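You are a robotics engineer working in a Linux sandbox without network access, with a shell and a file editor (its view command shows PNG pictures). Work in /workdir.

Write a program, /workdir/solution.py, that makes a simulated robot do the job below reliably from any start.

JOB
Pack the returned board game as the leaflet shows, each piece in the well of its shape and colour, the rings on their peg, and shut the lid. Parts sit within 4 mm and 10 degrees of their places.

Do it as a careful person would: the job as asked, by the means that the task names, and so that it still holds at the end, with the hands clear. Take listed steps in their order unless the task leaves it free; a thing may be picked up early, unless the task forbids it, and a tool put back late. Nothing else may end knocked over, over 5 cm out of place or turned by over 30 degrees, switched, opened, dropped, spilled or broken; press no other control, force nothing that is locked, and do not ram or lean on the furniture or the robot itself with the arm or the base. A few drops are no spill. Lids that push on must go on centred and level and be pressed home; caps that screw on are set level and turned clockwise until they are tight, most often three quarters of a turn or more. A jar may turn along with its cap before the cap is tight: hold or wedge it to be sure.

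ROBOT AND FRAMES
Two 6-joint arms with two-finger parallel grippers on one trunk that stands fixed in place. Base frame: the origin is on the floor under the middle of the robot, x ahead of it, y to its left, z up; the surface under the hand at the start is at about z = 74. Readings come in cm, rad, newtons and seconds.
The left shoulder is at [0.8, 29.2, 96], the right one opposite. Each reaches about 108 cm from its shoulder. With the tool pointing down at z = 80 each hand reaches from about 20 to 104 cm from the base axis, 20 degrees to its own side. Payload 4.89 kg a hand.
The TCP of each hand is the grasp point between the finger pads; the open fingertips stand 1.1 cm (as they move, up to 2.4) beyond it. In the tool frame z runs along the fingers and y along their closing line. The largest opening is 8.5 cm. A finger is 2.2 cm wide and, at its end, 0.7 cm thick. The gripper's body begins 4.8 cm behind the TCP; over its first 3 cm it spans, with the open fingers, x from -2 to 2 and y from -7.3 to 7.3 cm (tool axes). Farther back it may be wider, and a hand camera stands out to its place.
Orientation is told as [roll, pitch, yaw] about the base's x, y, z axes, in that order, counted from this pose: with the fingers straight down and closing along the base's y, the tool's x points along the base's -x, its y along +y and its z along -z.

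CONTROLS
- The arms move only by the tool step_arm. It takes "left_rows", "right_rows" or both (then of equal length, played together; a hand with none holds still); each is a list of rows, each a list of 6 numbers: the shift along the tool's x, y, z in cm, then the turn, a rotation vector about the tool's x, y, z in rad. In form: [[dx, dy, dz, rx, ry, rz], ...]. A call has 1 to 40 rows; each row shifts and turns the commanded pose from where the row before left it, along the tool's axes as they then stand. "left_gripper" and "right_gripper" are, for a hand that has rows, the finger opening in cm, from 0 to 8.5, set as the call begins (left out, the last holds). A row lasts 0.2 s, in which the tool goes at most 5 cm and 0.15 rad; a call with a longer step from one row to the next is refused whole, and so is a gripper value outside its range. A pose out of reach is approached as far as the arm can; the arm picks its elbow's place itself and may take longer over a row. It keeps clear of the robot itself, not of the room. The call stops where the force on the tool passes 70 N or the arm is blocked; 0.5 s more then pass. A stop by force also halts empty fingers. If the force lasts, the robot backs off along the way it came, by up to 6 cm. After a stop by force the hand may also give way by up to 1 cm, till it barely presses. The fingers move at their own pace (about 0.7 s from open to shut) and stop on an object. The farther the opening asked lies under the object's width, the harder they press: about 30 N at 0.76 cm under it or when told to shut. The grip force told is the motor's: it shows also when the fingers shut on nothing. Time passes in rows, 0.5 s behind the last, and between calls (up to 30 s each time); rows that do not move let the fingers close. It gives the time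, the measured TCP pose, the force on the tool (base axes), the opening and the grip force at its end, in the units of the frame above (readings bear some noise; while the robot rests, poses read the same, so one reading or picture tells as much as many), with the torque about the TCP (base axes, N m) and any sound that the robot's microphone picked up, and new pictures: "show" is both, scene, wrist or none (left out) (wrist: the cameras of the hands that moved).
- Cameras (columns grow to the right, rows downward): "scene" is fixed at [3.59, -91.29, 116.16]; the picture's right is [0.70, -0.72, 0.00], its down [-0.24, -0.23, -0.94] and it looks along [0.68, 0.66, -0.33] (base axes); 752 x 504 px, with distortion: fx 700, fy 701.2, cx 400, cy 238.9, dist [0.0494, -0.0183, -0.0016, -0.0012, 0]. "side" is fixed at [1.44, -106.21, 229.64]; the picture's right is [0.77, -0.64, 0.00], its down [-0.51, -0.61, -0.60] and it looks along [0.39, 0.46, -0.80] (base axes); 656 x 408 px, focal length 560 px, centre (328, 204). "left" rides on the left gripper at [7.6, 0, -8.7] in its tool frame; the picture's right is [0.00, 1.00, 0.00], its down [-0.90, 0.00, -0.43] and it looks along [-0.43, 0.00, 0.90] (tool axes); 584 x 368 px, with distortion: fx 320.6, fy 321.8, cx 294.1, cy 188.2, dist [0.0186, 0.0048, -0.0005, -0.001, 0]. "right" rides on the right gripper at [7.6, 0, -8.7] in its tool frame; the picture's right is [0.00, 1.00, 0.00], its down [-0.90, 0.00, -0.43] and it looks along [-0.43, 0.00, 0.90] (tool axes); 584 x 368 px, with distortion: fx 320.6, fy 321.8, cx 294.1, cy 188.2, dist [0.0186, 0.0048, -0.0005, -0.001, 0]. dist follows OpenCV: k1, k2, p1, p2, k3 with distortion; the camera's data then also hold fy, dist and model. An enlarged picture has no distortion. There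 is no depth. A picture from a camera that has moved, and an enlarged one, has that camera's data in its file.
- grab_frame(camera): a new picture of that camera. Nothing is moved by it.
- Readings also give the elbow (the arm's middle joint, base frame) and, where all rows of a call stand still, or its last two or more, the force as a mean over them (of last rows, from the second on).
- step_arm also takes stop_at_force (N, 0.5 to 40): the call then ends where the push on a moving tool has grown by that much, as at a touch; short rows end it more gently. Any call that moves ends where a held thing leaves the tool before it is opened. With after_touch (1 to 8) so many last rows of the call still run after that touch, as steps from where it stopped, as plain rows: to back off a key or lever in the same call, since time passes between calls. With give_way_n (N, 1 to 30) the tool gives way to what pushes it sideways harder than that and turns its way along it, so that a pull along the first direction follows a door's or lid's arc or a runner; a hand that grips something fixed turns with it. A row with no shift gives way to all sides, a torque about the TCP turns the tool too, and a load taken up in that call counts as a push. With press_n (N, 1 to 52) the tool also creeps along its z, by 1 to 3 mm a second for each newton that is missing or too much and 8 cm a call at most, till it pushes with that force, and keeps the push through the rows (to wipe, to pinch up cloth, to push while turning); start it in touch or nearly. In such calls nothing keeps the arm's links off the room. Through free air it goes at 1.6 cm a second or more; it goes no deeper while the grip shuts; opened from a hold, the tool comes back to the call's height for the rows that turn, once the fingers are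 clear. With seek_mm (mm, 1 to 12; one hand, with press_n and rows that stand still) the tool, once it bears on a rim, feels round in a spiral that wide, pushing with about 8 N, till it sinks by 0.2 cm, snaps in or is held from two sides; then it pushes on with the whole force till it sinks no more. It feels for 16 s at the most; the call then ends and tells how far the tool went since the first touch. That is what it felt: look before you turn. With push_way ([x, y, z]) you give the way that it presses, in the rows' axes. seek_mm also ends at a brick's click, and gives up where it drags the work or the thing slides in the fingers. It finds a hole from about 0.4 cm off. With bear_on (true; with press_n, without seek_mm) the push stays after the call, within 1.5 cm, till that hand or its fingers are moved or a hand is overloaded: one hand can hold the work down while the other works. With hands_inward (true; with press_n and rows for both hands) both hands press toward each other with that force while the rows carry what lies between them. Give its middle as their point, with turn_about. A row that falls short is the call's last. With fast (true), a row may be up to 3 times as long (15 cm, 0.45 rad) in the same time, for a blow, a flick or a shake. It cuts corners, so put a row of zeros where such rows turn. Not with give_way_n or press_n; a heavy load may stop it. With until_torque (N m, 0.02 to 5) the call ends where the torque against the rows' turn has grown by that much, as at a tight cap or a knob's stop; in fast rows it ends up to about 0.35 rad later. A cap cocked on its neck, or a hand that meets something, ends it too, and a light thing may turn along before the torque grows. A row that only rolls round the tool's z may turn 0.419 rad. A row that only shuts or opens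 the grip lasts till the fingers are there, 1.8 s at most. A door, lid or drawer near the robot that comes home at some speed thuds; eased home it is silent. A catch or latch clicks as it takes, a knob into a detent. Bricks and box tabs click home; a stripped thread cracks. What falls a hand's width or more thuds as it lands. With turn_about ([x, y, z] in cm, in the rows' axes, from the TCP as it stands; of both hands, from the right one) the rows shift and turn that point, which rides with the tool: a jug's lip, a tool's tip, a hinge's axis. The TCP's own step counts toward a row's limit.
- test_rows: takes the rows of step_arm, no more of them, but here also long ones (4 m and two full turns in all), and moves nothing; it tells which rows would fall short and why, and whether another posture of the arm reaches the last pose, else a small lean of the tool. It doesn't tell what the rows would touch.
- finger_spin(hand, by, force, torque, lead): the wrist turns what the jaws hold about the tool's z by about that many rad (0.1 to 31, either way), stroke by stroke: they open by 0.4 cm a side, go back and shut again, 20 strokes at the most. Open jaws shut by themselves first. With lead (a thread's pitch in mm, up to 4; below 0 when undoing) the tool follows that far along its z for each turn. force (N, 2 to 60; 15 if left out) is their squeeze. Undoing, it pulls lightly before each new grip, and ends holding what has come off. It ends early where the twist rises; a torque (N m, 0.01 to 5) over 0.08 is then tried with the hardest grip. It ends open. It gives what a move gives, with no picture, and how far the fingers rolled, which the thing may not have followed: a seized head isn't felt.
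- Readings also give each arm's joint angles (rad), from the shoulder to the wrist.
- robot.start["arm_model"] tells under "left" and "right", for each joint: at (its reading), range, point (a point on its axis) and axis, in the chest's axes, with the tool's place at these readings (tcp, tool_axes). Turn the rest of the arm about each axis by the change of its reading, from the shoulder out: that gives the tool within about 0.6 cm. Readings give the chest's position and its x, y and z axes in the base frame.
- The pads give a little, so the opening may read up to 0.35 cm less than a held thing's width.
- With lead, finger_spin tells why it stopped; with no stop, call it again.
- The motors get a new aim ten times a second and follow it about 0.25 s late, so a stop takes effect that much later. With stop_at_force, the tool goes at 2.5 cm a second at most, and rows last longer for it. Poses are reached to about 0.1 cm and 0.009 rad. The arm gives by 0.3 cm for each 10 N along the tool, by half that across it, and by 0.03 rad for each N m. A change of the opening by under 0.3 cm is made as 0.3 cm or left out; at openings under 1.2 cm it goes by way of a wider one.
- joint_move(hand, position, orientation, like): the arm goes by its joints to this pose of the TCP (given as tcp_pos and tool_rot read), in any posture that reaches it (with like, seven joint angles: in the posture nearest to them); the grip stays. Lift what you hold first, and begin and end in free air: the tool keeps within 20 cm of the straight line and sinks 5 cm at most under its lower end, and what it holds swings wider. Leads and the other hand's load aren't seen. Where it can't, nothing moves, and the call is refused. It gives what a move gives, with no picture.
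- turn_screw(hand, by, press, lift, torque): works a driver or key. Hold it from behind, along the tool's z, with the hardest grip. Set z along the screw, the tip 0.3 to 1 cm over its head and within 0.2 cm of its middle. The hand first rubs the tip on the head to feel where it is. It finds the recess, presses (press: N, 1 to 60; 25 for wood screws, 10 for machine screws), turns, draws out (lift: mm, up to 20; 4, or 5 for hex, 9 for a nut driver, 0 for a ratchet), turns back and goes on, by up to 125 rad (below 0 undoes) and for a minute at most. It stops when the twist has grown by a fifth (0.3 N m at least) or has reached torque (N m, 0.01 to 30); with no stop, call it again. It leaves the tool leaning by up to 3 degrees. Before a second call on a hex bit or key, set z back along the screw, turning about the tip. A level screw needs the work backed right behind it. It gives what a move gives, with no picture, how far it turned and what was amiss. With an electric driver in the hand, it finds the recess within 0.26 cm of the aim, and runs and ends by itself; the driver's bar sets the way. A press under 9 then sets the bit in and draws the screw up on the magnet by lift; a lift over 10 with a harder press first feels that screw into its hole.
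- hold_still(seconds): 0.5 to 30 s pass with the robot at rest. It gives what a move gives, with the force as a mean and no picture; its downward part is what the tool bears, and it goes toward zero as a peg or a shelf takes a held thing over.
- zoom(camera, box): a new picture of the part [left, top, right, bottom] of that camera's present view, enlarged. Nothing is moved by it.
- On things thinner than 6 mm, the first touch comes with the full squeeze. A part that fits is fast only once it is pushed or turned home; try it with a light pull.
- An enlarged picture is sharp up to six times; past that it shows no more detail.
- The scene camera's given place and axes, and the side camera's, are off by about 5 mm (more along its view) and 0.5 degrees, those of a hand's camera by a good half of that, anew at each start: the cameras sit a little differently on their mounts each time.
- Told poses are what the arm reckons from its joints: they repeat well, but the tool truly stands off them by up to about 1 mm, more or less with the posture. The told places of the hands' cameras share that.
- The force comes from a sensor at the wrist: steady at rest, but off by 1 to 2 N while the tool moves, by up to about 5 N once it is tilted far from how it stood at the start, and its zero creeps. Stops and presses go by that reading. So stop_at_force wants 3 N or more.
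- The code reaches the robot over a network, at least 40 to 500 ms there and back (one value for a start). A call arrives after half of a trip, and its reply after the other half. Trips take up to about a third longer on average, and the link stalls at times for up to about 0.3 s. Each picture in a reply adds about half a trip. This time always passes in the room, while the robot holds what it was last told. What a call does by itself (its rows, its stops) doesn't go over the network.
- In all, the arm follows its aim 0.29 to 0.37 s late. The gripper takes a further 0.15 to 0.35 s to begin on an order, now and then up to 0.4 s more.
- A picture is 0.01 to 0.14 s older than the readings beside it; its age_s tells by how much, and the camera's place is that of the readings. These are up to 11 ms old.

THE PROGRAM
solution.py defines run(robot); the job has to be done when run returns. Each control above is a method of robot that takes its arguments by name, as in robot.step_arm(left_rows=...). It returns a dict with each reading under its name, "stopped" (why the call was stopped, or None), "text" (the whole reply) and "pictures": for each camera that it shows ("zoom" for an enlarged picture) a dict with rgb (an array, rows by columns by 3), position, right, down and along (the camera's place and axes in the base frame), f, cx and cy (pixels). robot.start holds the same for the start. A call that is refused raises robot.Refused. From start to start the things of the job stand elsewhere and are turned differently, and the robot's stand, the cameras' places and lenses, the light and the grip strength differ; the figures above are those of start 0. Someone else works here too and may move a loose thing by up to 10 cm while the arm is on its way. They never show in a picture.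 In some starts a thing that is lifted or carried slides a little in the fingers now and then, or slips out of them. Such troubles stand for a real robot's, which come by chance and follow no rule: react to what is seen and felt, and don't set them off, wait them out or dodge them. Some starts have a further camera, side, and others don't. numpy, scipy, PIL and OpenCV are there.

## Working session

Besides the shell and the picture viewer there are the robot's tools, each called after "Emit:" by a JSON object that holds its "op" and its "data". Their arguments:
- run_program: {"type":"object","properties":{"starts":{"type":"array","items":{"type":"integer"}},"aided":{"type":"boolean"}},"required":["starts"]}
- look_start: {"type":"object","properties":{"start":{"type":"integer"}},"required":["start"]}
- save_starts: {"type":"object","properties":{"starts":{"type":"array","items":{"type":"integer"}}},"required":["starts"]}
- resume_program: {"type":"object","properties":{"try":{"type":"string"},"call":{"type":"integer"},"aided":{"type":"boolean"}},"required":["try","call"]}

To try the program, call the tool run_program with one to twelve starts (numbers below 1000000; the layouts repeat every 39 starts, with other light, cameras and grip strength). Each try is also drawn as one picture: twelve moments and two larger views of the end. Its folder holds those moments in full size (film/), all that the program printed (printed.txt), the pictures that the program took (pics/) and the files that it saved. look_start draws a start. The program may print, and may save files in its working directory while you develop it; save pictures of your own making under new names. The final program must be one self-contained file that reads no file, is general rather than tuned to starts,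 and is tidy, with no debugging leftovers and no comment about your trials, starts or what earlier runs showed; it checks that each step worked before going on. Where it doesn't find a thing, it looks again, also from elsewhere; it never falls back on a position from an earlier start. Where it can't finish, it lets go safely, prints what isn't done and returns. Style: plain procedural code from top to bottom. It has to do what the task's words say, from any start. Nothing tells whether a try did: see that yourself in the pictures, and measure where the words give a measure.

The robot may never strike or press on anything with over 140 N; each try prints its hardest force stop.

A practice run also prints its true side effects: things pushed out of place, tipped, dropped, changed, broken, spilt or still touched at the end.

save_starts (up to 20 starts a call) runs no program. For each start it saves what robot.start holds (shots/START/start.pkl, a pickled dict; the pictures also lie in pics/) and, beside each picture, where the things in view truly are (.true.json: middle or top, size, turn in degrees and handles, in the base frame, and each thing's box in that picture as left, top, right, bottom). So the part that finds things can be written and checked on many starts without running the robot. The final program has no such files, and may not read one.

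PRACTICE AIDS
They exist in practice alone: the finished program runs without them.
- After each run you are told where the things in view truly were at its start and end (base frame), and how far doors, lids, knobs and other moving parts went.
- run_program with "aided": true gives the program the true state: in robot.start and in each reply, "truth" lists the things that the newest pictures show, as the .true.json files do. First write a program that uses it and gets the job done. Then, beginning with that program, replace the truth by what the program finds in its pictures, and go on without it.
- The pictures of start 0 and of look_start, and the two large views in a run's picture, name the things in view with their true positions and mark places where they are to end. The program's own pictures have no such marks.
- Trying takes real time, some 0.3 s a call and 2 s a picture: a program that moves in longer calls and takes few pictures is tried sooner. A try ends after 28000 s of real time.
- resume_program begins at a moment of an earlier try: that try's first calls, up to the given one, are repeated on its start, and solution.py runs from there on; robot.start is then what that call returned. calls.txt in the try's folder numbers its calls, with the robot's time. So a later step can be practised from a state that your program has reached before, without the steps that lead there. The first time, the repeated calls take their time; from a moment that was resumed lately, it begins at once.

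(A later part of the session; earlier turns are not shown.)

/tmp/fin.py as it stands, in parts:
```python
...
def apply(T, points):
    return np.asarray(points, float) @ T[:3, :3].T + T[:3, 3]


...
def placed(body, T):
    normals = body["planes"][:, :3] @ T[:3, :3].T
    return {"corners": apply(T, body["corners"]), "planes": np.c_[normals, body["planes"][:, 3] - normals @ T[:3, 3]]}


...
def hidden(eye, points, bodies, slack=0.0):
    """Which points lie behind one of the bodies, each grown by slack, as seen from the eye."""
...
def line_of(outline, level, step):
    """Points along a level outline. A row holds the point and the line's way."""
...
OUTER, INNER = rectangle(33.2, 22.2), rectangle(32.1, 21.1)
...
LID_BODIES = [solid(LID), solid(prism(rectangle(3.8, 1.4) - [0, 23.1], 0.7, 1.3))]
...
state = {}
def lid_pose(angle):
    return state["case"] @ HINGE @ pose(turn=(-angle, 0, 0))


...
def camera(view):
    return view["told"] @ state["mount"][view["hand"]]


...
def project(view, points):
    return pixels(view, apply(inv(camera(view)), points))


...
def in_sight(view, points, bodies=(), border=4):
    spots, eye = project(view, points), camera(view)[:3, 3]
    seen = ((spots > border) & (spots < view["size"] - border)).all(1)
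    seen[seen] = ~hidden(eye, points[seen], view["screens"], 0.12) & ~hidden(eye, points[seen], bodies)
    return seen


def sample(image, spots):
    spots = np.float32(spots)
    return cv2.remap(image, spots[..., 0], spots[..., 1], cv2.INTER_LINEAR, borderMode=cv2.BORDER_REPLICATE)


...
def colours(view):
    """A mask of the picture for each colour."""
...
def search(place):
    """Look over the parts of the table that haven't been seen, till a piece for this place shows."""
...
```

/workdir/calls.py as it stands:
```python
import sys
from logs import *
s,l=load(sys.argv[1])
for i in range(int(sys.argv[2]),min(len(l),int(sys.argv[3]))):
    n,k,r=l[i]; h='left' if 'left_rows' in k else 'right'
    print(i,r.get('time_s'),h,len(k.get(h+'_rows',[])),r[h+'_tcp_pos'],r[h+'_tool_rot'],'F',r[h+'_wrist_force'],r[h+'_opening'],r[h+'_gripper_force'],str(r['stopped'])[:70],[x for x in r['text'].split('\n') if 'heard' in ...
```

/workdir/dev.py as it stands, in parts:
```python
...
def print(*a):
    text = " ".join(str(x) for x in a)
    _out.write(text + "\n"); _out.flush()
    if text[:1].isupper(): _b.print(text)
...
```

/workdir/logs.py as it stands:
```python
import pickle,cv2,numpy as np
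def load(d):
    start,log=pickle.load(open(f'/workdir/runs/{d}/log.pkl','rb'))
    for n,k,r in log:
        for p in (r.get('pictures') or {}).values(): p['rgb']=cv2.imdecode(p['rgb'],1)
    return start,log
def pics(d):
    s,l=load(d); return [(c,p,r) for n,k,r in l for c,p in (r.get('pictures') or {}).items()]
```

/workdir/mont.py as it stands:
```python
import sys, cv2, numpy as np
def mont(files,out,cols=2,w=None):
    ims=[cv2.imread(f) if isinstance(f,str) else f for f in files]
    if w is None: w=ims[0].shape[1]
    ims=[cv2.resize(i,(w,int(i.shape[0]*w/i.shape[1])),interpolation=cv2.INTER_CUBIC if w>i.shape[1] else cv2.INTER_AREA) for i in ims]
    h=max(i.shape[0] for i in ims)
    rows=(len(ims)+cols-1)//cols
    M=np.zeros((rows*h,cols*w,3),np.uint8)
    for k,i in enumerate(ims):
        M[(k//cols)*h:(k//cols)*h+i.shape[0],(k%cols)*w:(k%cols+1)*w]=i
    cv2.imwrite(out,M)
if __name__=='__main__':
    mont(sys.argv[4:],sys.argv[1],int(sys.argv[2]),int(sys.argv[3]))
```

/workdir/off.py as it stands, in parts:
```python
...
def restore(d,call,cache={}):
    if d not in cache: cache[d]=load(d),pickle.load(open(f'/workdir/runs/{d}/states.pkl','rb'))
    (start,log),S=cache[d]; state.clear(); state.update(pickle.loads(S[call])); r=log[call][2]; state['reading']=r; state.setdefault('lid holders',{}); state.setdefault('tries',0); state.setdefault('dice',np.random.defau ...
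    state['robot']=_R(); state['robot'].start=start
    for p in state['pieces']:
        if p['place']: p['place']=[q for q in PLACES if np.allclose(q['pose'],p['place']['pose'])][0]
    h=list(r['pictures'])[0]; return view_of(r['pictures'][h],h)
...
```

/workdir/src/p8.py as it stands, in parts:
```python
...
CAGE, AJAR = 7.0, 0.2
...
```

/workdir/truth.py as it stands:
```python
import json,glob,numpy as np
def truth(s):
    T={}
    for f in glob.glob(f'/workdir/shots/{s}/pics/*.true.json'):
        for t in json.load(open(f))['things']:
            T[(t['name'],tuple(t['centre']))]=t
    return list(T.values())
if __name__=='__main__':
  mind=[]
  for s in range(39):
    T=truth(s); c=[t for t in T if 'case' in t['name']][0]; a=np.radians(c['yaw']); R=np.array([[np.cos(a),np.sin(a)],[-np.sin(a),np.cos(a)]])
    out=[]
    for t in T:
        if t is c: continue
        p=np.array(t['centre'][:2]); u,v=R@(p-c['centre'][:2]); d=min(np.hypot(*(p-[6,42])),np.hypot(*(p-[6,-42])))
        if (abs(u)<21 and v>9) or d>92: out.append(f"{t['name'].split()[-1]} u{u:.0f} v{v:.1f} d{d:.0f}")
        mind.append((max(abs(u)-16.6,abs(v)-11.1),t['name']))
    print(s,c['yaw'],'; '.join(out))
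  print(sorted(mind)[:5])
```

```bash
cd /workdir && cat src/p1.py src/p2.py
```

```text
"""Pack the board game in the leaflet's order and shut the lid.

Lengths are in cm. A pose is a 4 x 4 matrix. The case's frame lies in the middle of its underside,
with x along the hinge and y toward it; a piece's frame lies in the middle of its foot.
"""
import functools
import itertools

import cv2
import numpy as np
from numpy.linalg import inv, norm
from scipy.ndimage import uniform_filter
from scipy.sparse.csgraph import dijkstra
from scipy.spatial import ConvexHull
from scipy.spatial.transform import Rotation


# ---------------------------------------------------------------- geometry

HANDS = ("left", "right")
UP = np.array([0.0, 0.0, 1.0])
TABLE = 74.0


def pose(place=(0, 0, 0), turn=(0, 0, 0)):
    T = np.eye(4)
    T[:3, :3] = Rotation.from_rotvec(turn).as_matrix()
    T[:3, 3] = place
    return T


def frame(y, z, place):
    T = np.eye(4)
    T[:3] = np.stack([np.cross(y, z), y, z, place], 1)
    return T


def shifted(T, by):
    return pose(by) @ T


def apply(T, points):
    return np.asarray(points, float) @ T[:3, :3].T + T[:3, 3]


def unit(v):
    return v / np.maximum(norm(v, axis=-1, keepdims=True), 1e-9)


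def wrap(angle, period=2 * np.pi):
    return (angle + period / 2) % period - period / 2


def yaw_of(T):
    return np.arctan2(T[1, 0], T[0, 0])


def turn_of(T):
    return Rotation.from_matrix(T[:3, :3]).as_rotvec()


def apart(A, B):
    """The distance and the angle between two poses."""
    return norm(A[:3, 3] - B[:3, 3]), norm(turn_of(inv(A) @ B))


def grid(*axes):
    return np.stack(np.meshgrid(*axes, indexing="ij"), -1).reshape(-1, len(axes)).astype(float)


def polygon(corners, radius):
    t = np.arange(corners) * 2 * np.pi / corners
    return radius * np.stack([np.cos(t), np.sin(t)], 1)


def rectangle(length, width):
    return np.array([[-1, -1], [1, -1], [1, 1], [-1, 1]]) * [length / 2, width / 2]


def grown(outline, by):
    normals = unit(np.roll(outline, -1, 0) - outline) @ [[0, -1], [1, 0]]
    last = np.roll(normals, 1, 0)
    return outline + by * (normals + last) / (1 + (normals * last).sum(1))[:, None]


def prism(outline, *levels):
    return np.array([[x, y, z] for z in levels for x, y in outline], float)


def lathe(*profile):
    return np.vstack([prism(polygon(24, r), z) for r, z in profile])


def solid(corners):
    """A convex body, as its corners and its bounding planes. A big one also has planes across its edges."""
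    hull = ConvexHull(corners)
    corners, planes = hull.points[hull.vertices], np.unique(hull.equations.round(5), axis=0)
    if np.ptp(corners, axis=0).max() > 20:
        ways = unit(np.delete(grid(*[(-1, 0, 1)] * 3), 13, 0))
        planes = np.vstack([planes, np.c_[ways, -(corners @ ways.T).max(0)]])
    return {"corners": corners, "planes": planes}


def placed(body, T):
    normals = body["planes"][:, :3] @ T[:3, :3].T
    return {"corners": apply(T, body["corners"]), "planes": np.c_[normals, body["planes"][:, 3] - normals @ T[:3, 3]]}


def outside(body, points):
    """How far the points lie outside the body, at least; below zero inside it."""
    return (points @ body["planes"][:, :3].T + body["planes"][:, 3]).max(-1)


def hidden(eye, points, bodies, slack=0.0):
    """Which points lie behind one of the bodies, each grown by slack, as seen from the eye."""
    rays = points - eye
    ways = unit(rays)
    result = np.zeros(len(points), bool)
    for body in bodies:
        middle = body["corners"].mean(0) - eye
        radius = norm(body["corners"] - eye - middle, axis=1).max() + 2 * abs(slack)
        near = np.flatnonzero(middle @ middle - (ways @ middle) ** 2 < radius ** 2)
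        if len(near):
            rate = rays[near] @ body["planes"][:, :3].T
            rate = np.where(abs(rate) < 1e-9, 1e-9, rate)
            cut = (slack - body["planes"][:, :3] @ eye - body["planes"][:, 3]) / rate
            enter = np.where(rate < 0, cut, 0).max(1)
            result[near] |= enter < np.where(rate > 0, cut, 1).min(1).clip(max=1)
    return result


def edges_of(corners, step):
    """Points along a convex body's edges. A row holds the point, the edge's way and both faces' normals."""
    hull = ConvexHull(corners)
    rows = []
    for i, triangle in enumerate(hull.simplices):
        for k, j in enumerate(hull.neighbors[i]):
            first, second = hull.equations[[i, j], :3]
            if j > i and first @ second < 0.9999:
                a, b = hull.points[np.delete(triangle, k)]
                count = max(1, int(norm(b - a) / step))
                rows += [np.r_[a + (b - a) * (n + 1) / (count + 1), unit(b - a), first, second] for n in range(count)]
    return np.array(rows)


def skin_of(corners, patch=0.15):
    """Points on a convex body's surface, one for each patch of this area. A row holds the point and the normal."""
    hull = ConvexHull(corners)
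    a, b, c = triangles = hull.points[hull.simplices.T]
    faces = np.searchsorted(np.cumsum(norm(np.cross(b - a, c - a), axis=1) / 2), np.arange(patch / 2, hull.area, patch))
    shares = np.random.default_rng(0).dirichlet([1, 1, 1], len(faces)).T
    return np.c_[(triangles[:, faces] * shares[..., None]).sum(0), hull.equations[faces, :3]]


def line_of(outline, level, step):
    """Points along a level outline. A row holds the point and the line's way."""
    rows = []
    for a, b in zip(outline, np.roll(outline, -1, 0)):
        count = max(1, int(norm(b - a) / step))
        rows += [np.r_[a + (b - a) * (n + 1) / (count + 1), level, unit(b - a), 0] for n in range(count)]
    return np.array(rows)


# ---------------------------------------------------------------- the game

def shape(outline, hulls, group, pinches, endwise=(), bevel=0.0, coloured=(), bare=None, lines=(), tumbles=(),
          rods=(), sure=0.68):
    """A kind of piece, made of convex hulls and thin rods. It looks the same after each turn of its group.

    A pinch is the bearing of the closing line in degrees, the width, the point to take the piece by, how far
    below that point the pads reach, and a cost. Endwise are pinches from foot to top: a width and a point.
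    Coloured are the parts that may show as one patch of its colour, and bare is the space in which it has none.
    Lines are drawn on its top. Tumbles are the rolls, in degrees, by which it may come to lie.
    Sure is the share of its edges that must show in its well for it to count as seen there.
    """
    corners, bodies = np.vstack(hulls), [solid(hull) for hull in [*hulls, *rods]]
    middle = UP * corners[:, 2].max() / 2
    turns = [pose(middle, turn) @ pose(-middle) for turn in Rotation.create_group(group).as_rotvec()]
    skin = np.vstack([skin_of(hull) for hull in [*hulls, *rods]])
    skin = skin[np.min([outside(body, skin[:, :3] + 0.05 * skin[:, 3:]) for body in bodies], 0) > 0]
    return {"outline": outline, "bodies": bodies, "whole": solid(corners), "middle": middle, "turns": turns,
            "ways": sum(T[2, 2] > 0.9 for T in turns), "edges": np.vstack([edges_of(hull, 0.3) for hull in hulls]),
            "fine edges": np.vstack([edges_of(hull, 0.3) for hull in [*hulls, *rods]]),
            "skin": skin, "bare": np.zeros(len(skin), bool) if bare is None else outside(solid(bare), skin[:, :3]) < 0,
            "pinches": [(pose(turn=np.radians(bearing) * UP)[:3, 0], *more) for bearing, *more in pinches]
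            + [(UP, width, point, 0.6, 3) for width, point in endwise],
            "bevel": bevel, "coloured": [corners, *coloured], "lines": lines, "tumbles": tumbles, "sure": sure}


PACK, DIE, ISLAND, TIMER = rectangle(6.4, 1.6), rectangle(1.9, 1.9), polygon(6, 2.1), polygon(6, 1.4)
BOAT = np.array([[-2.6, -1], [0.9, -1], [2.6, 0], [0.9, 1], [-2.6, 1]])
CABIN = rectangle(1.7, 1.2) - [1.15, 0]
SHAPES = {
    "die": shape(DIE, [prism(DIE, 0, 1.9)], "O",
                 [(a, 2.59 if a % 90 else 1.9, (0, 0, 1.6), 0.62, 3 if a % 90 else 0) for a in range(0, 180, 45)],
                 bevel=0.12, coloured=[prism(DIE, 1.9)], sure=0.85),
    "card pack": shape(PACK, [prism(PACK, 0, 4.3)], "C2",
                       [(90, 1.6, (x, 0, 3.4), 1.1, abs(x) / 3) for x in (0, -1.8, 1.8)]
                       + [(0, 6.4, (0, 0, 3.4), 1.1, 1.5)], endwise=[(4.3, (x, 0, 2.15)) for x in (0, -1.8, 1.8)],
                       bevel=0.07, coloured=[prism(PACK, 2.5, 4.3)], bare=prism(rectangle(6.38, 2), 0.01, 1.2),
                       tumbles=[90]),
    "boat": shape(BOAT, [prism(BOAT, 0, 1.8), prism(CABIN, 1.8, 2.6)], "C1",
                  [(90, 2.0, (-0.6, 0, 1.55), 0.6, 0), (0, 5.1, (0, 0, 1.55), 0.6, 3)],
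                  endwise=[(1.8, (1.0, 0, 0.9)), (2.6, (-1.15, 0, 1.3))],
                  bevel=0.1, coloured=[prism(BOAT, 0, 1.8)], bare=prism(BOAT, 1.81, 3), tumbles=[90, -90, 180]),
    "sand timer": shape(TIMER, [prism(TIMER, 0, 0.5), prism(TIMER, 3.9, 4.4)], "D6",
                        [(a, 2.42, (0, 0, 3.9), 1.2, 0) for a in (30, 90, 150)]
                        + [(a, 2.75, (0, 0, 3.9), 1.2, 3) for a in (0, 60, 120)], endwise=[(4.4, (0, 0, 2.2))],
                        bevel=0.05, coloured=[prism(TIMER, 4.2, 4.4)], bare=prism(TIMER, 0.49, 3.91), tumbles=[90],
                        rods=[prism(polygon(8, 0.12) + corner, 0.5, 3.9) for corner in polygon(6, 1.17)], sure=0.55),
    "ring": shape(polygon(24, 1.75), [lathe((1.0, 0), (1.76, 0.24), (1.76, 0.74), (1.0, 1.0))], "D24",
                  [(a, 3.5, (0, 0, 0.55), 0.37, 0) for a in range(0, 180, 15)], endwise=[(1.0, (0, 0, 0.5))],
                  bare=prism(polygon(12, 0.68), -1, 2), lines=line_of(polygon(24, 0.68), 0.95, 1)),
    "island": shape(ISLAND, [prism(ISLAND, 0, 1.8)], "C6",
                    [(a, 3.64 if a % 60 else 4.17, (0, 0, 1.55), 0.6, 0 if a % 60 else 3) for a in range(0, 180, 30)],
                    endwise=[(1.8, (0, 0, 0.9))], bevel=0.1, bare=prism(polygon(12, 1.1), 1, 2),
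                    lines=line_of(polygon(24, 1.1), 1.8, 1), tumbles=[90, 180]),
    "beacon": shape(polygon(12, 1.2), [lathe((1.15, 0), (1.15, 1.95), (0.92, 2.85)), lathe((0.96, 3.45), (0.05, 4.2))],
                    "C24", [(a, 2.3, (0, 0, 1.7), 0.72, 0) for a in range(0, 180, 15)], endwise=[(4.2, (0, 0, 2.1))],
                    tumbles=[90]),
}

FLOOR, RIM, WALL, PEG_TOP = 0.6, 1.4, 2.7, 4.4
PEG = np.array([11.6, 4.0])
FLEET = ("red", "blue", "green", "yellow")
PLACES = [{"kind": kind, "colour": colour, "pose": pose(place)} for kind, colour, place in (
    [("die", "white", (x, -7.2, FLOOR)) for x in (5.8, 11.5)]
    + [("card pack", colour, (x, -7.2, FLOOR)) for colour, x in (("purple", -11.0), ("teal", -2.2))]
    + [("boat", colour, (7.7 * n - 11.53, -2.2, FLOOR)) for n, colour in enumerate(FLEET)]
    + [("sand timer", "black", (6.4, 2.8, FLOOR))]
    + [("ring", "orange", (*PEG, FLOOR + n)) for n in range(3)]
    + [("island", "green", (x, 2.8, FLOOR)) for x in (-11.8, -5.2, 1.4)]
    + [("beacon", colour, (6.0 * n - 11.8, 7.6, FLOOR)) for n, colour in enumerate(FLEET)])]
WELLS = [(place["colour"], SHAPES[place["kind"]]["outline"] + place["pose"][:2, 3])
         for place in PLACES if place["kind"] != "ring"]

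OUTER, INNER = rectangle(33.2, 22.2), rectangle(32.1, 21.1)
WALLS = [solid(prism([OUTER[n - 1], OUTER[n], INNER[n], INNER[n - 1]], 0, WALL)) for n in range(4)]
POST = solid(prism(polygon(12, 0.6) + PEG, FLOOR, PEG_TOP))
TRAY = [solid(prism(OUTER, 0, FLOOR))] + [solid(prism(grown(outline, 0.45), FLOOR, RIM)) for _, outline in WELLS]

HINGE = pose((0, 11.4, WALL))
LID_TOP = 3.5
LID = prism(OUTER - [0, 11.4], 0, LID_TOP)
LID_BODIES = [solid(LID), solid(prism(rectangle(3.8, 1.4) - [0, 23.1], 0.7, 1.3))]

# The leaflet's stand with some room round it, from the middle of its foot.
LEAFLET = solid([[x, y, z] for x, z in ((-1.5, 0), (14, 28), (19, 28), (19, 0)) for y in (-22.5, 22.5)])


def stack(room):
    """The two boxes that lie on each other, with this much room round them."""
    box = prism(rectangle(20 + 2 * room, 27 + 2 * room), 0, 5 + room)
    return [box + 5 * UP, apply(pose((0, 0.4, 0), -0.09 * UP), box)]


state = {}


def lid_pose(angle):
    return state["case"] @ HINGE @ pose(turn=(-angle, 0, 0))


def body_of(piece):
    return placed(SHAPES[piece["kind"]]["whole"], piece["pose"])


def upright(T):
    return T[2, 2] > 0.9


def standing(piece):
    """Whether the piece stands upright on the table."""
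    return piece["pose"][2, 2] > 0.999 and abs(piece["pose"][2, 3] - TABLE) < 0.05


def foot(piece, T):
    """The height of the piece's lowest point in this pose."""
    return apply(T, SHAPES[piece["kind"]]["whole"]["corners"])[:, 2].min()


def middle_of(piece):
    return apply(piece["pose"], SHAPES[piece["kind"]]["middle"])


def over_case(points, beyond=0.0):
    return (abs(apply(inv(state["case"]), points)[..., :2]) < OUTER[2] + beyond).all(-1)


def lid_bodies():
    return [placed(body, lid_pose(state["lid"])) for body in LID_BODIES]


def case_bodies(parts):
    return [placed(body, state["case"]) for body in parts]


def things(without=None):
    """What stands on the table, apart from the case's tray and lid."""
    return (state["scenery"] + case_bodies(WALLS + [POST])
            + [body_of(piece) for piece in state["pieces"] if piece is not without])
```

```bash
cd /workdir && export OMP_NUM_THREADS=1 && grep -H "^   ajar" runs/02[0-5]_*/dev.txt | awk '{print $1,$3,$4}' | sed 's/runs\///; s/\/dev.txt://' | column -c 200; ls runs | tail -30; df -h /workdir | tail -1
```

```text
023_start44
023_start45
023_start46
023_start47
023_start49
023_start57
024_start36
024_start37
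024_start40
024_start41
024_start42
024_start43
024_start44
024_start45
024_start46
024_start47
024_start49
024_start57
025_start60
025_start61
025_start62
025_start63
025_start64
025_start65
025_start66
025_start67
025_start68
025_start69
025_start70
025_start71
/dev/vda        252G   12G   70G  14% /bash: column: command not found
```

View /workdir/v/a.png

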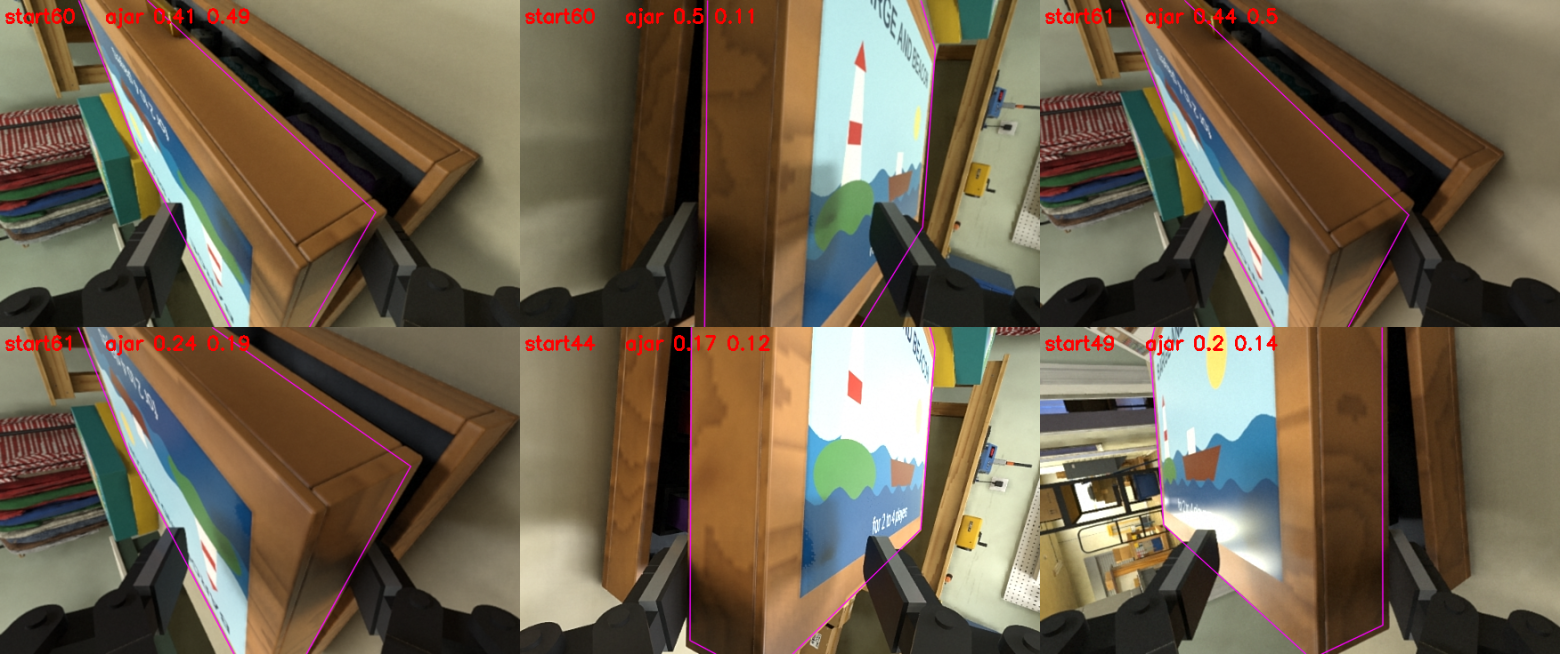

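```bash
cd /workdir && export OMP_NUM_THREADS=1 && cat > w10.py <<'EOF'
exec(open('off.py').read())
import re,os
def wood_share(view):
    T = lid_pose(AJAR - 0.04)
    rows = np.vstack([line_of(OUTER - [0, 11.4], level, 1) for level in (0.8, 1.7, 2.6)])
    points = apply(T, rows[:, :3])
    seen = in_sight(view, points) & ~hidden(camera(view)[:3, 3], points, [placed(LID_BODIES[0], T)], -0.05)
    if seen.sum()<2: return 0,0
    m=colours(view)
    return sample(np.float32(m["orange"]|m["yellow"]), project(view, points[seen])[None]).mean(), seen.sum()
pos=[];neg=[]
for d in sorted(os.listdir('runs')):
    if d[:3] not in ('024','025'): continue
    if not os.path.exists(f'runs/{d}/states.pkl'): continue
    L=open(f'runs/{d}/dev.txt').read().splitlines()
    out=[]
    for i,l in enumerate(L):
        if l.startswith('   ajar'):
            c=int(re.search(r'call (\d+)',L[i-1])[1]); v=restore(d,c); s=wood_share(v); pos.append(s[0]); out.append((round(float(s[0]),2),int(s[1])))
    if not restore.__defaults__[0]: continue
    S=restore.__defaults__[0][d][1]
    n=[]
    for c in list(S)[8::6]:
        try: v=restore(d,c)
        except Exception as e: continue
        if state['lid']>1 and 'tint' in state:
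            s=wood_share(v)
            if s[1]>15: n.append(s[0])
    neg+=n
    print(d,out,'neg max',np.round(sorted(n)[-3:],2),flush=True)
    restore.__defaults__[0].clear()
print(np.sort(pos)[:8],np.sort(neg)[-10:],len(neg))
EOF
python3 w10.py
```

```text
024_start36 [(0.7, 99)] neg max [0.13 0.18 0.41]
024_start37 [(0.82, 117)] neg max [0.13 0.15 0.72]
024_start40 [(1.0, 32), (1.0, 32)] neg max [0.46 0.51 0.69]
024_start41 [(0.34, 116), (0.87, 33)] neg max [0.92 0.94 0.95]
024_start42 [(0.98, 34)] neg max [0.56 0.74 0.9 ]
024_start43 [(1.0, 33), (0.7, 115)] neg max [0.75 0.75 1.  ]
024_start44 [(1.0, 32)] neg max [0.75 0.85 1.  ]
024_start45 [(0.86, 100), (1.0, 33)] neg max [0.69 0.86 1.  ]
024_start46 [(0.93, 119), (0.68, 93)] neg max [0.55 0.67 0.77]
024_start47 [(0.71, 97)] neg max [0.25 0.58 0.7 ]
024_start49 [(1.0, 33)] neg max [0.78 0.94 1.  ]
024_start57 [(0.7, 92), (1.0, 31), (1.0, 32)] neg max [0.51 0.77 0.87]
025_start60 [(1.0, 31), (0.71, 92), (0.97, 32)] neg max [0.59 0.78 0.97]
025_start61 [(0.74, 91), (0.68, 97), (0.59, 68)] neg max [0.37 0.39 0.53]
025_start62 [(0.69, 98)] neg max [0.07 0.14 0.78]
025_start63 [(0.74, 92), (1.0, 33), (0.53, 117)] neg max [0.12 0.91 1.  ]
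025_start64 [(0.98, 117)] neg max [0.03 0.31 0.93]
025_start65 [(1.0, 35)] neg max [0.04 0.07 0.62]
025_start66 [(0.99, 35)] neg max [0.08 0.18 0.44]
025_start67 [(0.97, 33), (0.58, 116)] neg max [0.26 0.29 0.31]
025_start68 [(1.0, 33)] neg max [0.4  0.56 0.82]
025_start69 [(1.0, 33), (0.73, 101)] neg max [0.03 0.12]
025_start70 [(0.59, 117)] neg max [0.03 0.09]
025_start71 [(0.72, 98)] neg max [0.1  0.29]
[0.34 0.53 0.58 0.59 0.59 0.68 0.68 0.69] [0.93 0.94 0.94 0.95 0.97 1.   1.   1.   1.   1.  ] 185
```

```bash
cd /workdir && cat resume.sh dev.py mk.sh fin.sh; cat src/p9.py; tail -20 runs/025_start60/dev.txt
```

```text
#!/bin/bash
# usage: resume.sh RUN PICTURECALL 'python body'
cd /workdir
cat > /tmp/t_res.py <<F
def run(robot):
    import pickle
    state.update(pickle.loads(pickle.load(open("/workdir/runs/$1/states.pkl", "rb"))[$2]))
    state.update(robot=robot, reading=robot.start); state.setdefault("lid holders", {})
    for p in state["pieces"]:
        if p["place"]: p["place"] = [q for q in PLACES if np.allclose(q["pose"], p["place"]["pose"])][0]
    lenses = pickle.load(open("/workdir/runs/$1/log.pkl", "rb"))[0]["pictures"]
    robot.start["pictures"] = lenses
$(echo "$3" | sed 's/^/    /')
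F
./build.sh src/p4*.py src/p5.py src/p6.py src/p7.py src/p8.py src/p8b.py src/p9.py /tmp/t_res.py


# ---- development recorder
import pickle as _pickle, traceback as _tb, time as _time, builtins as _b
_run = run
BUDGET = 1000
_out = open("dev.txt", "w")
def print(*a):
    text = " ".join(str(x) for x in a)
    _out.write(text + "\n"); _out.flush()
    if text[:1].isupper(): _b.print(text)
class _Recorder:
    def __init__(s, robot): s._r = robot; s.start = robot.start; s.Refused = robot.Refused; s.t0 = _time.time(); s.log = []; s.states = {}
    def __getattr__(s, name):
        f = getattr(s._r, name)
        def call(**k):
            if len(s.log) > BUDGET or _time.time() - s.t0 > BUDGET * 2.6: raise RuntimeError("budget")
            r = f(**k); q = dict(r)
            if "heard" in r["text"]: _out.write(f"  <call {len(s.log)}: {[x for x in r['text'].splitlines() if 'heard' in x]}>\n")
            if r.get("stopped") and "as much as was asked" not in r["stopped"]: _out.write(f"  <call {len(s.log)}: {r['stopped'][:90]}>\n")
            if q.get("pictures"):
                q["pictures"] = {c: {a: (cv2.imencode(".png", b)[1] if a == "rgb" else b) for a, b in p.items()} for c, p in q["pictures"].items()}
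                _out.write(f"  [picture at call {len(s.log)}, t {r.get('time_s')}]\n")
                s.states[len(s.log)] = _pickle.dumps({a: b for a, b in state.items() if a not in ("robot", "reading", "fits")})
            s.log.append((name, k, q)); return r
        return call
def run(robot):
    r = _Recorder(robot); t = _time.time()
    try: _run(r)
    except Exception: print("CRASH", "budget" if "budget" in _tb.format_exc()[-30:] else _tb.format_exc()[-700:])
    print("Took", round(_time.time() - t), "s real,", len(r.log), "calls")
    _pickle.dump((robot.start, r.log), open("log.pkl", "wb")); _pickle.dump(r.states, open("states.pkl", "wb"))

DROP = DROPS
_deliver, _dropped = deliver, set()
def deliver(plan, place):
    rng = np.random.default_rng(int(state["case"][0, 3] * 1000) + len(state["robot"].log))
    hand = plan["hand"]; piece = state["load"][hand]
    if id(place) not in _dropped and sits_in(place, plan["goal"]) and holding(hand):
        _dropped.add(id(place))
        if rng.random() < DROP * {"beacon": 2, "ring": 1.2, "boat": 0.8}.get(piece["kind"], 0.3):
            for _ in range(8):
                goal = shifted(raised(piece, plan["goal"]) @ piece["grasp"], (*rng.normal(size=2) * 2.5, 0))
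                if over_case(goal[:3, 3]) and clearance(hand, goal[None], 4.0, obstacles(hand, piece))[0] > 0.5:
                    go(hand, goal); print("   TESTDROP"); set_fingers(hand, plan["width"] + 1.0); break
    return _deliver(plan, place)
#!/bin/bash
cd /workdir; ./build.sh src/p4*.py src/p5.py src/p6.py src/p7.py src/p8.py src/p8b.py src/p9.py
#!/bin/bash
cd /workdir; cat src/p1.py src/p2.py src/p3.py src/p4a.py src/p4b.py src/p5.py src/p6.py src/p7.py src/p8.py src/p8b.py src/p9.py | grep -v '# DEV$' > ${1:-solution.py}; python3 -m py_compile ${1:-solution.py}
# ---------------------------------------------------------------- the job

def check_case():
    """Look into the case from several sides, and make sure of every piece in it."""
    views = close_views(apply(state["case"], (0, 0, 5)), apply(state["case"], prism(grown(INNER, -3), 3)), 3)
    for view in views:
        follow_case(view)
    for piece in [piece for piece in state["pieces"] if piece["place"]]:
        covered = any(norm(middle_of(known) - middle_of(piece) - UP) < 0.5 for known in state["pieces"])
        marks = piece_marks(piece["kind"], covers(piece))
        if not covered and sum(len(marks(view, piece["pose"])) for view in views) > 25:
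            check_seat(piece, views)


def look_closer(place):
    pieces = loose(place)
    for piece in pieces:
        examine_again(piece)
    if any(over_case(middle_of(piece)) for piece in pieces):
        check_case()
    return bool(pieces)


def look_in_case(place):
    return not loose(place) and any(examine(place["kind"], place["colour"], apply(state["case"], (x, 0, 0)))
                                    for x in (-8, 8))


def look_everywhere(place):
    if loose(place):
        return False
    state["unseen"][:] = True
    state["last seen"].setdefault(place["colour"], state["case"][:3, 3])
    return True


def pack(place):
    """Bring a piece into this place. Where none is found or none can be brought, try the remedies in turn."""
    print(place["colour"], place["kind"], state["reading"]["time_s"])  # DEV
    remedies = 2 * [draw_case, clear_behind, look_closer, dig_out, dig_out, set_aside, nudge, dig_out, set_aside, nudge,
                    dig_out, look_in_case, look_everywhere]
    for state["tries"] in range(24):
        if state["case lost"]:
            seek_case()
        if filled(place) or not remedies:
            break
        first = places_for(place)[0]
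        piece, plan = best_plan(first) if search(first) else (None, None)
        if plan and take(piece, plan):
            deliver(plan, first)
        if not plan:  # DEV
            print("   no plan", [(piece["pose"][:2, 3].round(), round(piece["score"], 2)) for piece in loose(place)])  # DEV
        while not plan and remedies and not remedies.pop(0)(first):
            pass


def run(robot):
    state.update(robot=robot, reading=robot.start, pieces=[], scenery=[], tint={}, lid=np.radians(115), tries=0,
                 mount={hand: np.eye(4) for hand in HANDS}, load=dict.fromkeys(HANDS), dice=np.random.default_rng(0))
    state.update({"lid holders": {}, "last seen": {}, "case lost": False})
    if not survey():
        print("Not done: the case was not found.")
        return
    print(len(state["pieces"]), "pieces")  # DEV
    for _ in range(3):
        for place in PLACES:
            if not filled(place):
                pack(place)
        check_case()
        if all(map(filled, PLACES)):
            break
    missing = [place for place in PLACES if not filled(place)]
    for place in missing:
        print(f"Not done: the {place['colour']} {place['kind']} is not in its place.")
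    if missing or not shut_lid():
        print("Not done: the lid is not shut.")
    for hand in HANDS:
        go(hand, home(hand))
   seated 0.83 [ 0.02 -0.1  -0.17] boat
   seated 1.01 [ 0.    0.01 -0.1 ] die
   seated 1.05 [-0.06  0.05 -0.11] die
   seated 0.94 [-0.06 -0.   -0.05] beacon
   seated 0.98 [-0.09 -0.1  -0.02] beacon
   seated 0.6 [-0.31 -0.14  0.01] sand timer
   seated 0.97 [ 0.02 -0.05 -0.14] boat
   lid left [-1.   19.5   0.96  0.35 -1.  ]
  [picture at call 468, t 1274.5]
   ajar 0.41 0.49
  [picture at call 474, t 1302.1]
   case 83 0.94 [-0.2   0.23] 0.94
   raised 114.3 114.3 0.0
LID failed None
   lid left [-1.   16.    0.96  0.35  1.  ]
  [picture at call 479, t 1330.3]
   ajar 0.5 0.11
  <call 481: ['heard: thud']>
   gap 0.14736939860696907
Took 1461 s real, 489 calls
```

```bash
cd /workdir && cat src/p3.py
```

```text
# ---------------------------------------------------------------- the arms

TOOL_DOWN = np.diag([-1.0, 1.0, -1.0])
EYE = pose((7.6, 0, -8.7), (0, -0.444, 0)) @ pose(turn=(0, 0, np.pi / 2))
WIDEST = 8.5
CARRY = TABLE + 6.3
LINK_RADII = np.repeat([6.8, 5.0, 5.6, 6.7, 6.3, 6.0, 5.0, 4.7], [7, 9, 1, 1, 1, 1, 1, 8])
BALL = unit(np.delete(grid(*[(-1, 0, 1)] * 3), 13, 0)) * 1.1


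def other(hand):
    return HANDS[hand == "left"]


def side(hand):
    return 1 if hand == "left" else -1


def tip(opening):
    """How far the fingertips stand beyond the TCP."""
    return np.sqrt(5.749 ** 2 - (opening / 2 - 0.55) ** 2) - 3.3


@functools.lru_cache(None)
def gripper(opening):
    """The gripper as convex bodies in the tool's frame, and as balls (middle, radius) that cover it."""
    y, z, knuckle = opening / 2, tip(opening), 6.1 + 0.145 * opening
    finger = [(y, z), (y + 0.7, z), (y + 1.3, z - 0.6), (y + 1.3, z - 3.9), (y, z - 3.9)]
    link = [(y, z - 3.9), (y + 1.6, z - 3.9), (y + 3.2, z - 5), (knuckle, -5), (knuckle, -8.5), (3.7, -10), (y, -10)]
    hulls = [np.array([(x, way * a, b) for x in (-half, half) for a, b in profile])
             for profile, half in ((finger, 1.1), (link, 1.9)) for way in (-1, 1)]
    skins = [np.vstack([hull, edges_of(hull, step)[:, :3]]) for hull, step in zip(hulls, (0.6, 0.6, 1.5, 1.5))]
    balls = [np.c_[skin, np.full(len(skin), radius)] for skin, radius in zip(skins, (0, 0, 0.2, 0.2))]
    balls += [grid([0], [-2, 0, 2], [-7], [2.5]), grid([0], [0], [-9.5, -12.5, -15.5], [4.3]),
              grid([-4], [0], [-9.5, -11.5], [2.4]), grid([5.5, 8.2], [0], [-9.7, -11], [2.4])]
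    return [solid(hull) for hull in hulls], np.vstack(balls)


def links(hand, tools):
    """For each tool pose, the middles of balls along the arm, the play left to its reach, and its bearing."""
    base = np.array([6, 42 * side(hand), 96])
    z = tools[:, :3, 2]
    wrist = tools[:, :3, 3] - 24.2 * z
    dx, dy, _ = (wrist - base).T
    bearing = np.arctan2(dy, dx) + side(hand) * np.arcsin(13.4 / np.hypot(dx, dy).clip(14))
    out = np.stack([np.cos(bearing), np.sin(bearing), 0 * bearing], 1)
    inward = side(hand) * np.cross(out, UP)
    axis = unit(np.cross(inward, z)) * side(hand)
    second = wrist - 10 * axis
    first = second - 13.4 * inward
    reach = norm(first - base, axis=1)
    rise = np.arcsin((first - base)[:, 2] / reach) + np.arccos(((reach ** 2 + 269.6) / (85 * reach)).clip(-1, 1))
    elbow = base + 42.5 * (np.cos(rise)[:, None] * out + np.sin(rise)[:, None] * UP)
    spans = ((base + 13.8 * inward, elbow + 13.8 * inward, 7), (elbow, first, 11), (first - 2 * inward, second, 4),
             (second - 2 * axis, wrist, 4), (wrist - 2 * z, wrist + 5 * z, 3))
    roll = np.arccos((-tools[:, :3, 0] * axis).sum(1).clip(-1, 1))
    play = np.min([81 - reach, reach - 28, 20 * (2.9 - roll), 30 * (0.86 - abs((z * inward).sum(1))),
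                   30 * (-z[:, 2] - 0.3)], 0)
    return np.concatenate([np.linspace(a, b, n, axis=1) for a, b, n in spans], 1), play, bearing


def arm_bodies(hand, T, opening):
    middles = links(hand, T[None])[0][0]
    balls = np.split(middles[:, None] + LINK_RADII[:, None, None] * BALL, [7, 18, 22, 26])
    housing = gripper(opening)[1]
    housing = housing[housing[:, 3] > 1]
    balls.append(apply(T, housing[:, None, :3] + housing[:, None, 3:] * BALL))
    return [solid(ball.reshape(-1, 3)) for ball in balls] + [placed(body, T) for body in gripper(opening)[0]]


def clearance(hand, tools, opening, bodies, load=()):
    """For each tool pose, the least gap (2 at most) to the table, to the bodies and to the end of the arm's reach."""
    if len(tools) > 1000:
        return np.concatenate([clearance(hand, half, opening, bodies, load) for half in np.array_split(tools, 2)])
    middles, play, _ = links(hand, tools)
    gaps = play.clip(max=2)
    live = np.flatnonzero(play > -2)
    balls = np.vstack([gripper(opening)[1]] + [np.r_[point, 0] for point in load])
    points = balls[:, :3] @ tools[live, :3, :3].transpose(0, 2, 1) + tools[live, None, :3, 3]
    points = np.concatenate([points, middles[live]], 1)
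    radii = np.r_[balls[:, 3], LINK_RADII]
    gaps[live] = gaps[live].clip(max=(points[..., 2] - radii - TABLE).min(1))
    owner, radii, points = np.repeat(live, len(radii)), np.tile(radii, len(live)), points.reshape(-1, 3).T
    for body in sorted(bodies, key=lambda body: -body["corners"][:, 2].max()):
        low, high = body["corners"].min(0) - 2, body["corners"].max(0) + 2
        keep = points[2] - radii < high[2]
        if not keep.all():
            owner, radii, points = owner[keep], radii[keep], points[:, keep]
        near = np.flatnonzero(abs(points[1] - (low + high)[1] / 2) < (high - low)[1] / 2 + radii)
        near = near[abs(points[0, near] - (low + high)[0] / 2) < (high - low)[0] / 2 + radii[near]]
        np.minimum.at(gaps, owner[near], outside(body, points[:, near].T) - radii[near])
    return gaps


def tools_at(stances):
    """Tool poses from stances. A stance is the place, the lean about x and y, and the yaw."""
    stances = np.atleast_2d(stances)
    turns = Rotation.from_rotvec(stances[:, 3:] * [1, 1, 0]) * Rotation.from_rotvec(stances[:, 3:] * UP)
    tools = np.tile(np.eye(4), (len(stances), 1, 1))
    tools[:, :3, :3], tools[:, :3, 3] = turns.as_matrix() @ TOOL_DOWN, stances[:, :3]
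    return tools


def stances_of(hand, tools):
    """The stances of tool poses, with the yaw counted the way round that the wrist can go."""
    z = tools[:, :3, 2]
    leans = unit(np.cross(z, UP)) * np.arccos(-z[:, 2:].clip(-1, 1))
    flat = Rotation.from_rotvec(-leans).as_matrix() @ tools[:, :3, :3] @ TOOL_DOWN
    bearing = links(hand, tools)[2]
    return np.c_[tools[:, :3, 3], leans[:, :2], bearing + wrap(np.arctan2(flat[:, 1, 0], flat[:, 0, 0]) - bearing)]


def span(a, b):
    """The length of the way between stances, with turns counted at the gripper's radius."""
    return norm((b - a) * [1, 1, 1, 25, 25, 10], axis=-1)


@functools.lru_cache(None)
def home(hand):
    return tools_at([40, 52 * side(hand), 106, 0, 0, 0.4 * side(hand)])[0]


def tool(hand):
    reading = state["reading"]
    T = pose(reading[hand + "_tcp_pos"])
    T[:3, :3] = Rotation.from_euler("xyz", reading[hand + "_tool_rot"]).as_matrix() @ TOOL_DOWN
    return T


def opening_of(hand):
    return round(float(np.clip(state["reading"][hand + "_opening"], 0, WIDEST)), 1)


def station(hand):
    """Where this hand stays while the other works: at home, unless it holds the lid."""
    return state["lid holders"].get(hand, home(hand))


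def obstacles(hand, without=None, short=0.0):
    """All that this arm must keep off. The wells' rims count as so much short of their height."""
    tray = case_bodies(TRAY[:1] + [placed(rim, pose(-short * UP)) for rim in TRAY[1:]])
    return things(without) + tray + lid_bodies() + arm_bodies(other(hand), station(other(hand)), WIDEST)


def play_rows(hand, tools, opening=None, **options):
    """Take the tool through these poses, a row each. Tells whether it went all the way."""
    if opening is not None:
        options[hand + "_gripper"] = float(np.clip(opening, 0, WIDEST))
    for first in range(0, len(tools), 40):
        poses = [tool(hand), *tools[first:first + 40]]
        steps = [inv(a) @ b for a, b in zip(poses, poses[1:])]
        options[hand + "_rows"] = [np.r_[step[:3, 3], turn_of(step)].round(5).tolist() for step in steps]
        state["reading"] = state["robot"].step_arm(**options)
        if state["load"][hand]:
            state["load"][hand]["pose"] = tool(hand) @ inv(state["load"][hand]["grasp"])
        if state["reading"]["stopped"] or "leant on" in state["reading"]["text"]:
            return False
    return True


def glide(hand, goal, pace=3.5, **options):
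    """A straight move that starts and ends softly; pace is the longest row."""
    a, b = stances_of(hand, np.array([tool(hand), goal]))
    rows = int(1.6 * max(norm(b[:3] - a[:3]) / pace, norm(b[3:] - a[3:]) / 0.12)) + 2
    shares = np.r_[(1 - np.cos(np.arange(1, rows + 1) * np.pi / rows)) / 2, 1]
    return play_rows(hand, tools_at(a + shares[:, None] * (b - a)), **options)


def set_fingers(hand, opening):
    play_rows(hand, [tool(hand)] * 5, opening)


def risk(stances):
    """How much worse than a low carry over the bare table it is to lose a load here."""
    places = stances[..., :3]
    return (1 + 0.1 * (places[..., 2] - CARRY - 3).clip(0) + 2 * over_case(places)
            + (outside(state["top"], places) + 8).clip(0, 12))


def route(hand, start, goal, opening, bodies, load=()):
    """Tool poses that lead clear of the bodies to the goal, by a safe way for a load; None if none are found."""
    ends = np.array([start, goal])
    gaps = clearance(hand, ends, opening, bodies, load) - 0.15
    if gaps[1] < -0.6:
        return None

    def free(stances):
        eased = np.minimum(gaps[0] + 0.05 * (1 - 3 * min(gaps[0], 0)) * span(a, stances),
                           gaps[1] + 0.05 * span(b, stances))
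        return clearance(hand, tools_at(stances), opening, bodies, load) > eased.clip(max=0.8)

    nodes = a, b = stances_of(hand, ends)
    dice = np.random.default_rng(0)
    for count in (0, 45, 70):
        if count:
            more = a + dice.choice([0, 0.25, 0.5, 0.75, 1], (400, 1)) * (b - a)
            more += dice.random((400, 1)) * dice.normal(size=more.shape) * [20, 20, 0, 0.3, 0.3, 0.4]
            more[:, 2] += 30 * (dice.random(400) * 1.5 - 0.5).clip(0) ** 1.5
            more = np.vstack([[end + [0, 0, rise, 0, 0, 0] for end in (a, b) for rise in (4, 12, 20, 26)], more])
            more = more[(more[:, 0] > 36) & (more[:, 2] < 118) & (more[:, 1] * side(hand) > -45)]
            nodes = np.vstack([nodes, more[free(more)][:count]])
        i, j = np.triu_indices(len(nodes), 1)
        for share in (0.5, 0.25, 0.75):
            keep = free(nodes[i] + share * (nodes[j] - nodes[i])) if len(i) else []
            i, j = i[keep], j[keep]
        costs = np.full((len(nodes),) * 2, np.inf)
        costs[i, j] = costs[j, i] = 3 + span(nodes[i], nodes[j]) * (
            risk(np.linspace(nodes[i], nodes[j], 7)).mean(0) if len(load) else 1)
        passed = set()
        for _ in range(150):
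            before = dijkstra(costs, indices=1, return_predecessors=True)[1]
            if before[0] < 0:
                break
            chain = [0]
            while chain[-1] != 1:
                chain.append(before[chain[-1]])
            for i, j in set(zip(chain, chain[1:])) - passed:
                if not free(np.linspace(nodes[i], nodes[j], int(span(nodes[i], nodes[j]) / 1.2) + 2)).all():
                    costs[i, j] = costs[j, i] = np.inf
                    break
                passed.add((i, j))
            else:
                return list(tools_at(nodes[chain[1:]]))
    return None


def go(hand, goal, opening=None):
    """Go to the goal round all obstacles, with the other arm out of the way. Tells whether it got there."""
    mate = other(hand)
    if apart(tool(mate), station(mate))[0] > 2 and not travel(
            mate, home(mate), things() + case_bodies(TRAY) + lid_bodies() + arm_bodies(hand, tool(hand), WIDEST)):
        return False
    return travel(hand, goal, obstacles(hand, state["load"][hand]), opening)


def travel(hand, goal, bodies, opening=None):
    width, load = max(opening_of(hand), round(opening or 0, 1)), state["load"][hand]
    corners = apply(inv(tool(hand)), body_of(load)["corners"]) if load else ()
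    way = route(hand, tool(hand), goal, width, bodies, corners)
    return way is not None and all(glide(hand, T, opening=opening) for T in way) and apart(tool(hand), goal)[0] < 1
```

```bash
cd /workdir && grep -n "picture at call" runs/025_start60/dev.txt | tail -6; cat build.sh; 
./resume.sh 025_start60 463 'holds = lid_holds()
print("Holds", len(holds))
done = 0
for hand, hold in holds[::3]:
    if done < 22 and go(hand, cage(hold, AJAR, -3), CAGE) and glide(hand, cage(hold, AJAR)):
        picture(hand); done += 1
        print("   open", hand, hold)
        glide(hand, cage(hold, AJAR, -3))
'; python3 calls.py 025_start60 458 468
```

```text
358:  [picture at call 459, t 1220.5]
359:  [picture at call 461, t 1229.5]
360:  [picture at call 463, t 1236.3]
382:  [picture at call 468, t 1274.5]
384:  [picture at call 474, t 1302.1]
389:  [picture at call 479, t 1330.3]
#!/bin/bash
# joins the parts and the recorder; DROPS = share of test drops
cd /workdir; cat src/p1.py src/p2.py src/p3.py "$@" dev.py | sed "s/DROP = DROPS/DROP = ${DROPS:-0}/; s/^BUDGET = 1000/BUDGET = ${BUDGET:-1000}/" > solution.py; python3 -m py_compile solution.py
458 1219.3 right 31 [78.03, -7.91, 98.92] [0.005, 0.399, -1.571] F [0.6, 0.0, 0.4] 8.52 0.0 None []
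459 1220.5 right 1 [78.03, -7.91, 98.92] [0.005, 0.399, -1.571] F [0.7, -0.2, 0.2] 8.52 0.1 None []
460 1228.4 right 34 [74.08, -9.8, 98.3] [0.002, 0.002, 0.787] F [0.3, -0.1, 0.4] 8.52 0.0 None []
461 1229.5 right 1 [74.07, -9.8, 98.3] [0.002, 0.002, 0.787] F [0.4, 0.1, 0.4] 8.52 0.1 None []
462 1235.2 right 23 [82.11, -9.79, 98.27] [0.002, 0.0, 2.353] F [0.1, 0.0, 0.6] 8.52 0.1 None []
463 1236.3 right 1 [82.11, -9.79, 98.28] [0.002, 0.0, 2.353] F [0.4, -0.1, 0.3] 8.52 0.0 None []
464 1246.1 right 39 [40.09, -51.97, 106.02] [0.002, -0.005, -0.396] F [0.9, 0.1, 0.4] 8.52 0.0 None []
465 1254.0 left 35 [97.9, 14.35, 94.92] [0.543, 0.84, 2.616] F [-1.0, 1.0, -2.0] 7.03 0.0 None []
466 1257.1 left 11 [99.18, 9.25, 94.55] [0.539, 0.831, 2.613] F [-0.9, 1.3, -2.4] 7.03 0.1 None []
467 1273.4 left 38 [70.15, 8.94, 82.66] [-0.96, -0.019, 0.345] F [-1.3, 1.3, -2.9] 7.08 1.1 None []
```

Emit:
{"op": "resume_program", "data": {"try": "025_start60", "call": 464}}

```text
start 60: the program ran to its end; ended at 1264 s after 9 calls; force stops 0; side effects: none; picture: runs/026_start60/film.png
truly, at the start (base frame, cm): wooden game case middle [78.1, -5.5, 76.2], turned -89.0 degrees; purple card pack middle [63.3, 35.9, 76.1], turned -8.0 degrees; teal card pack middle [70.7, -30.0, 76.1], turned 64.0 degrees; white die middle [82.8, 23.4, 74.9], turned -99.0 degrees; white die middle [95.8, 43.0, 74.9], turned 166.0 degrees; red boat middle [62.2, 14.6, 75.3], turned 128.0 degrees; blue boat middle [83.5, -40.1, 75.3], turned -23.0 degrees; green boat middle [84.8, 31.0, 75.3], turned -168.0 degrees; yellow boat middle [99.8, -19.6, 75.3], turned 108.0 degrees; island tile middle [63.8, 30.4, 74.9], turned -104.0 degrees; island tile middle [59.1, -26.8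, 74.9], turned -81.0 degrees; island tile middle [92.6, 35.0, 74.9], turned -8.0 degrees; life ring middle [75.3, 21.1, 74.5], turned 28.0 degrees; life ring middle [62.1, 22.9, 74.5], turned -142.0 degrees; life ring middle [63.1, -39.9, 74.5], turned -132.0 degrees; sand timer middle [70.2, -42.0, 76.2], turned -27.0 degrees
truly, at the end (base frame, cm): wooden game case middle [78.1, -5.5, 76.2], turned -89.0 degrees; purple card pack middle [70.8, 5.3, 76.7], turned -89.0 degrees; teal card pack middle [70.9, -3.3, 76.7], turned 91.0 degrees; white die middle [71.1, -17.1, 75.5], turned -89.0 degrees; white die middle [71.1, -11.4, 75.5], turned -180.0 degrees; red boat middle [75.8, 6.0, 75.9], turned -90.0 degrees; blue boat middle [75.9, -1.7, 75.9], turned -89.0 degrees; green boat middle [75.9, -9.4, 75.9], turned -89.0 degrees; yellow boat middle [76.1, -17.1, 75.9], turned -89.0 degrees; island tile middle [80.8, 6.3, 75.5], turned -89.0 degrees; island tile middle [81.0, -6.9, 75.5], turned -90.0 degrees; island tile middle [80.8, -0.3, 75.5], turned -29.0 degrees; life ring middle [82.3, -17.1, 77.1], turned 30.0 degrees; life ring middle [82.2, -17.1, 76.1], turned -141.0 degrees; life ring middle [82.3, -17.1, 75.1], turned -132.0 degrees; sand timer middle [81.0, -12.0, 76.8], turned -28.0 degrees
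Holds 6
Took 20 s real, 9 calls
```

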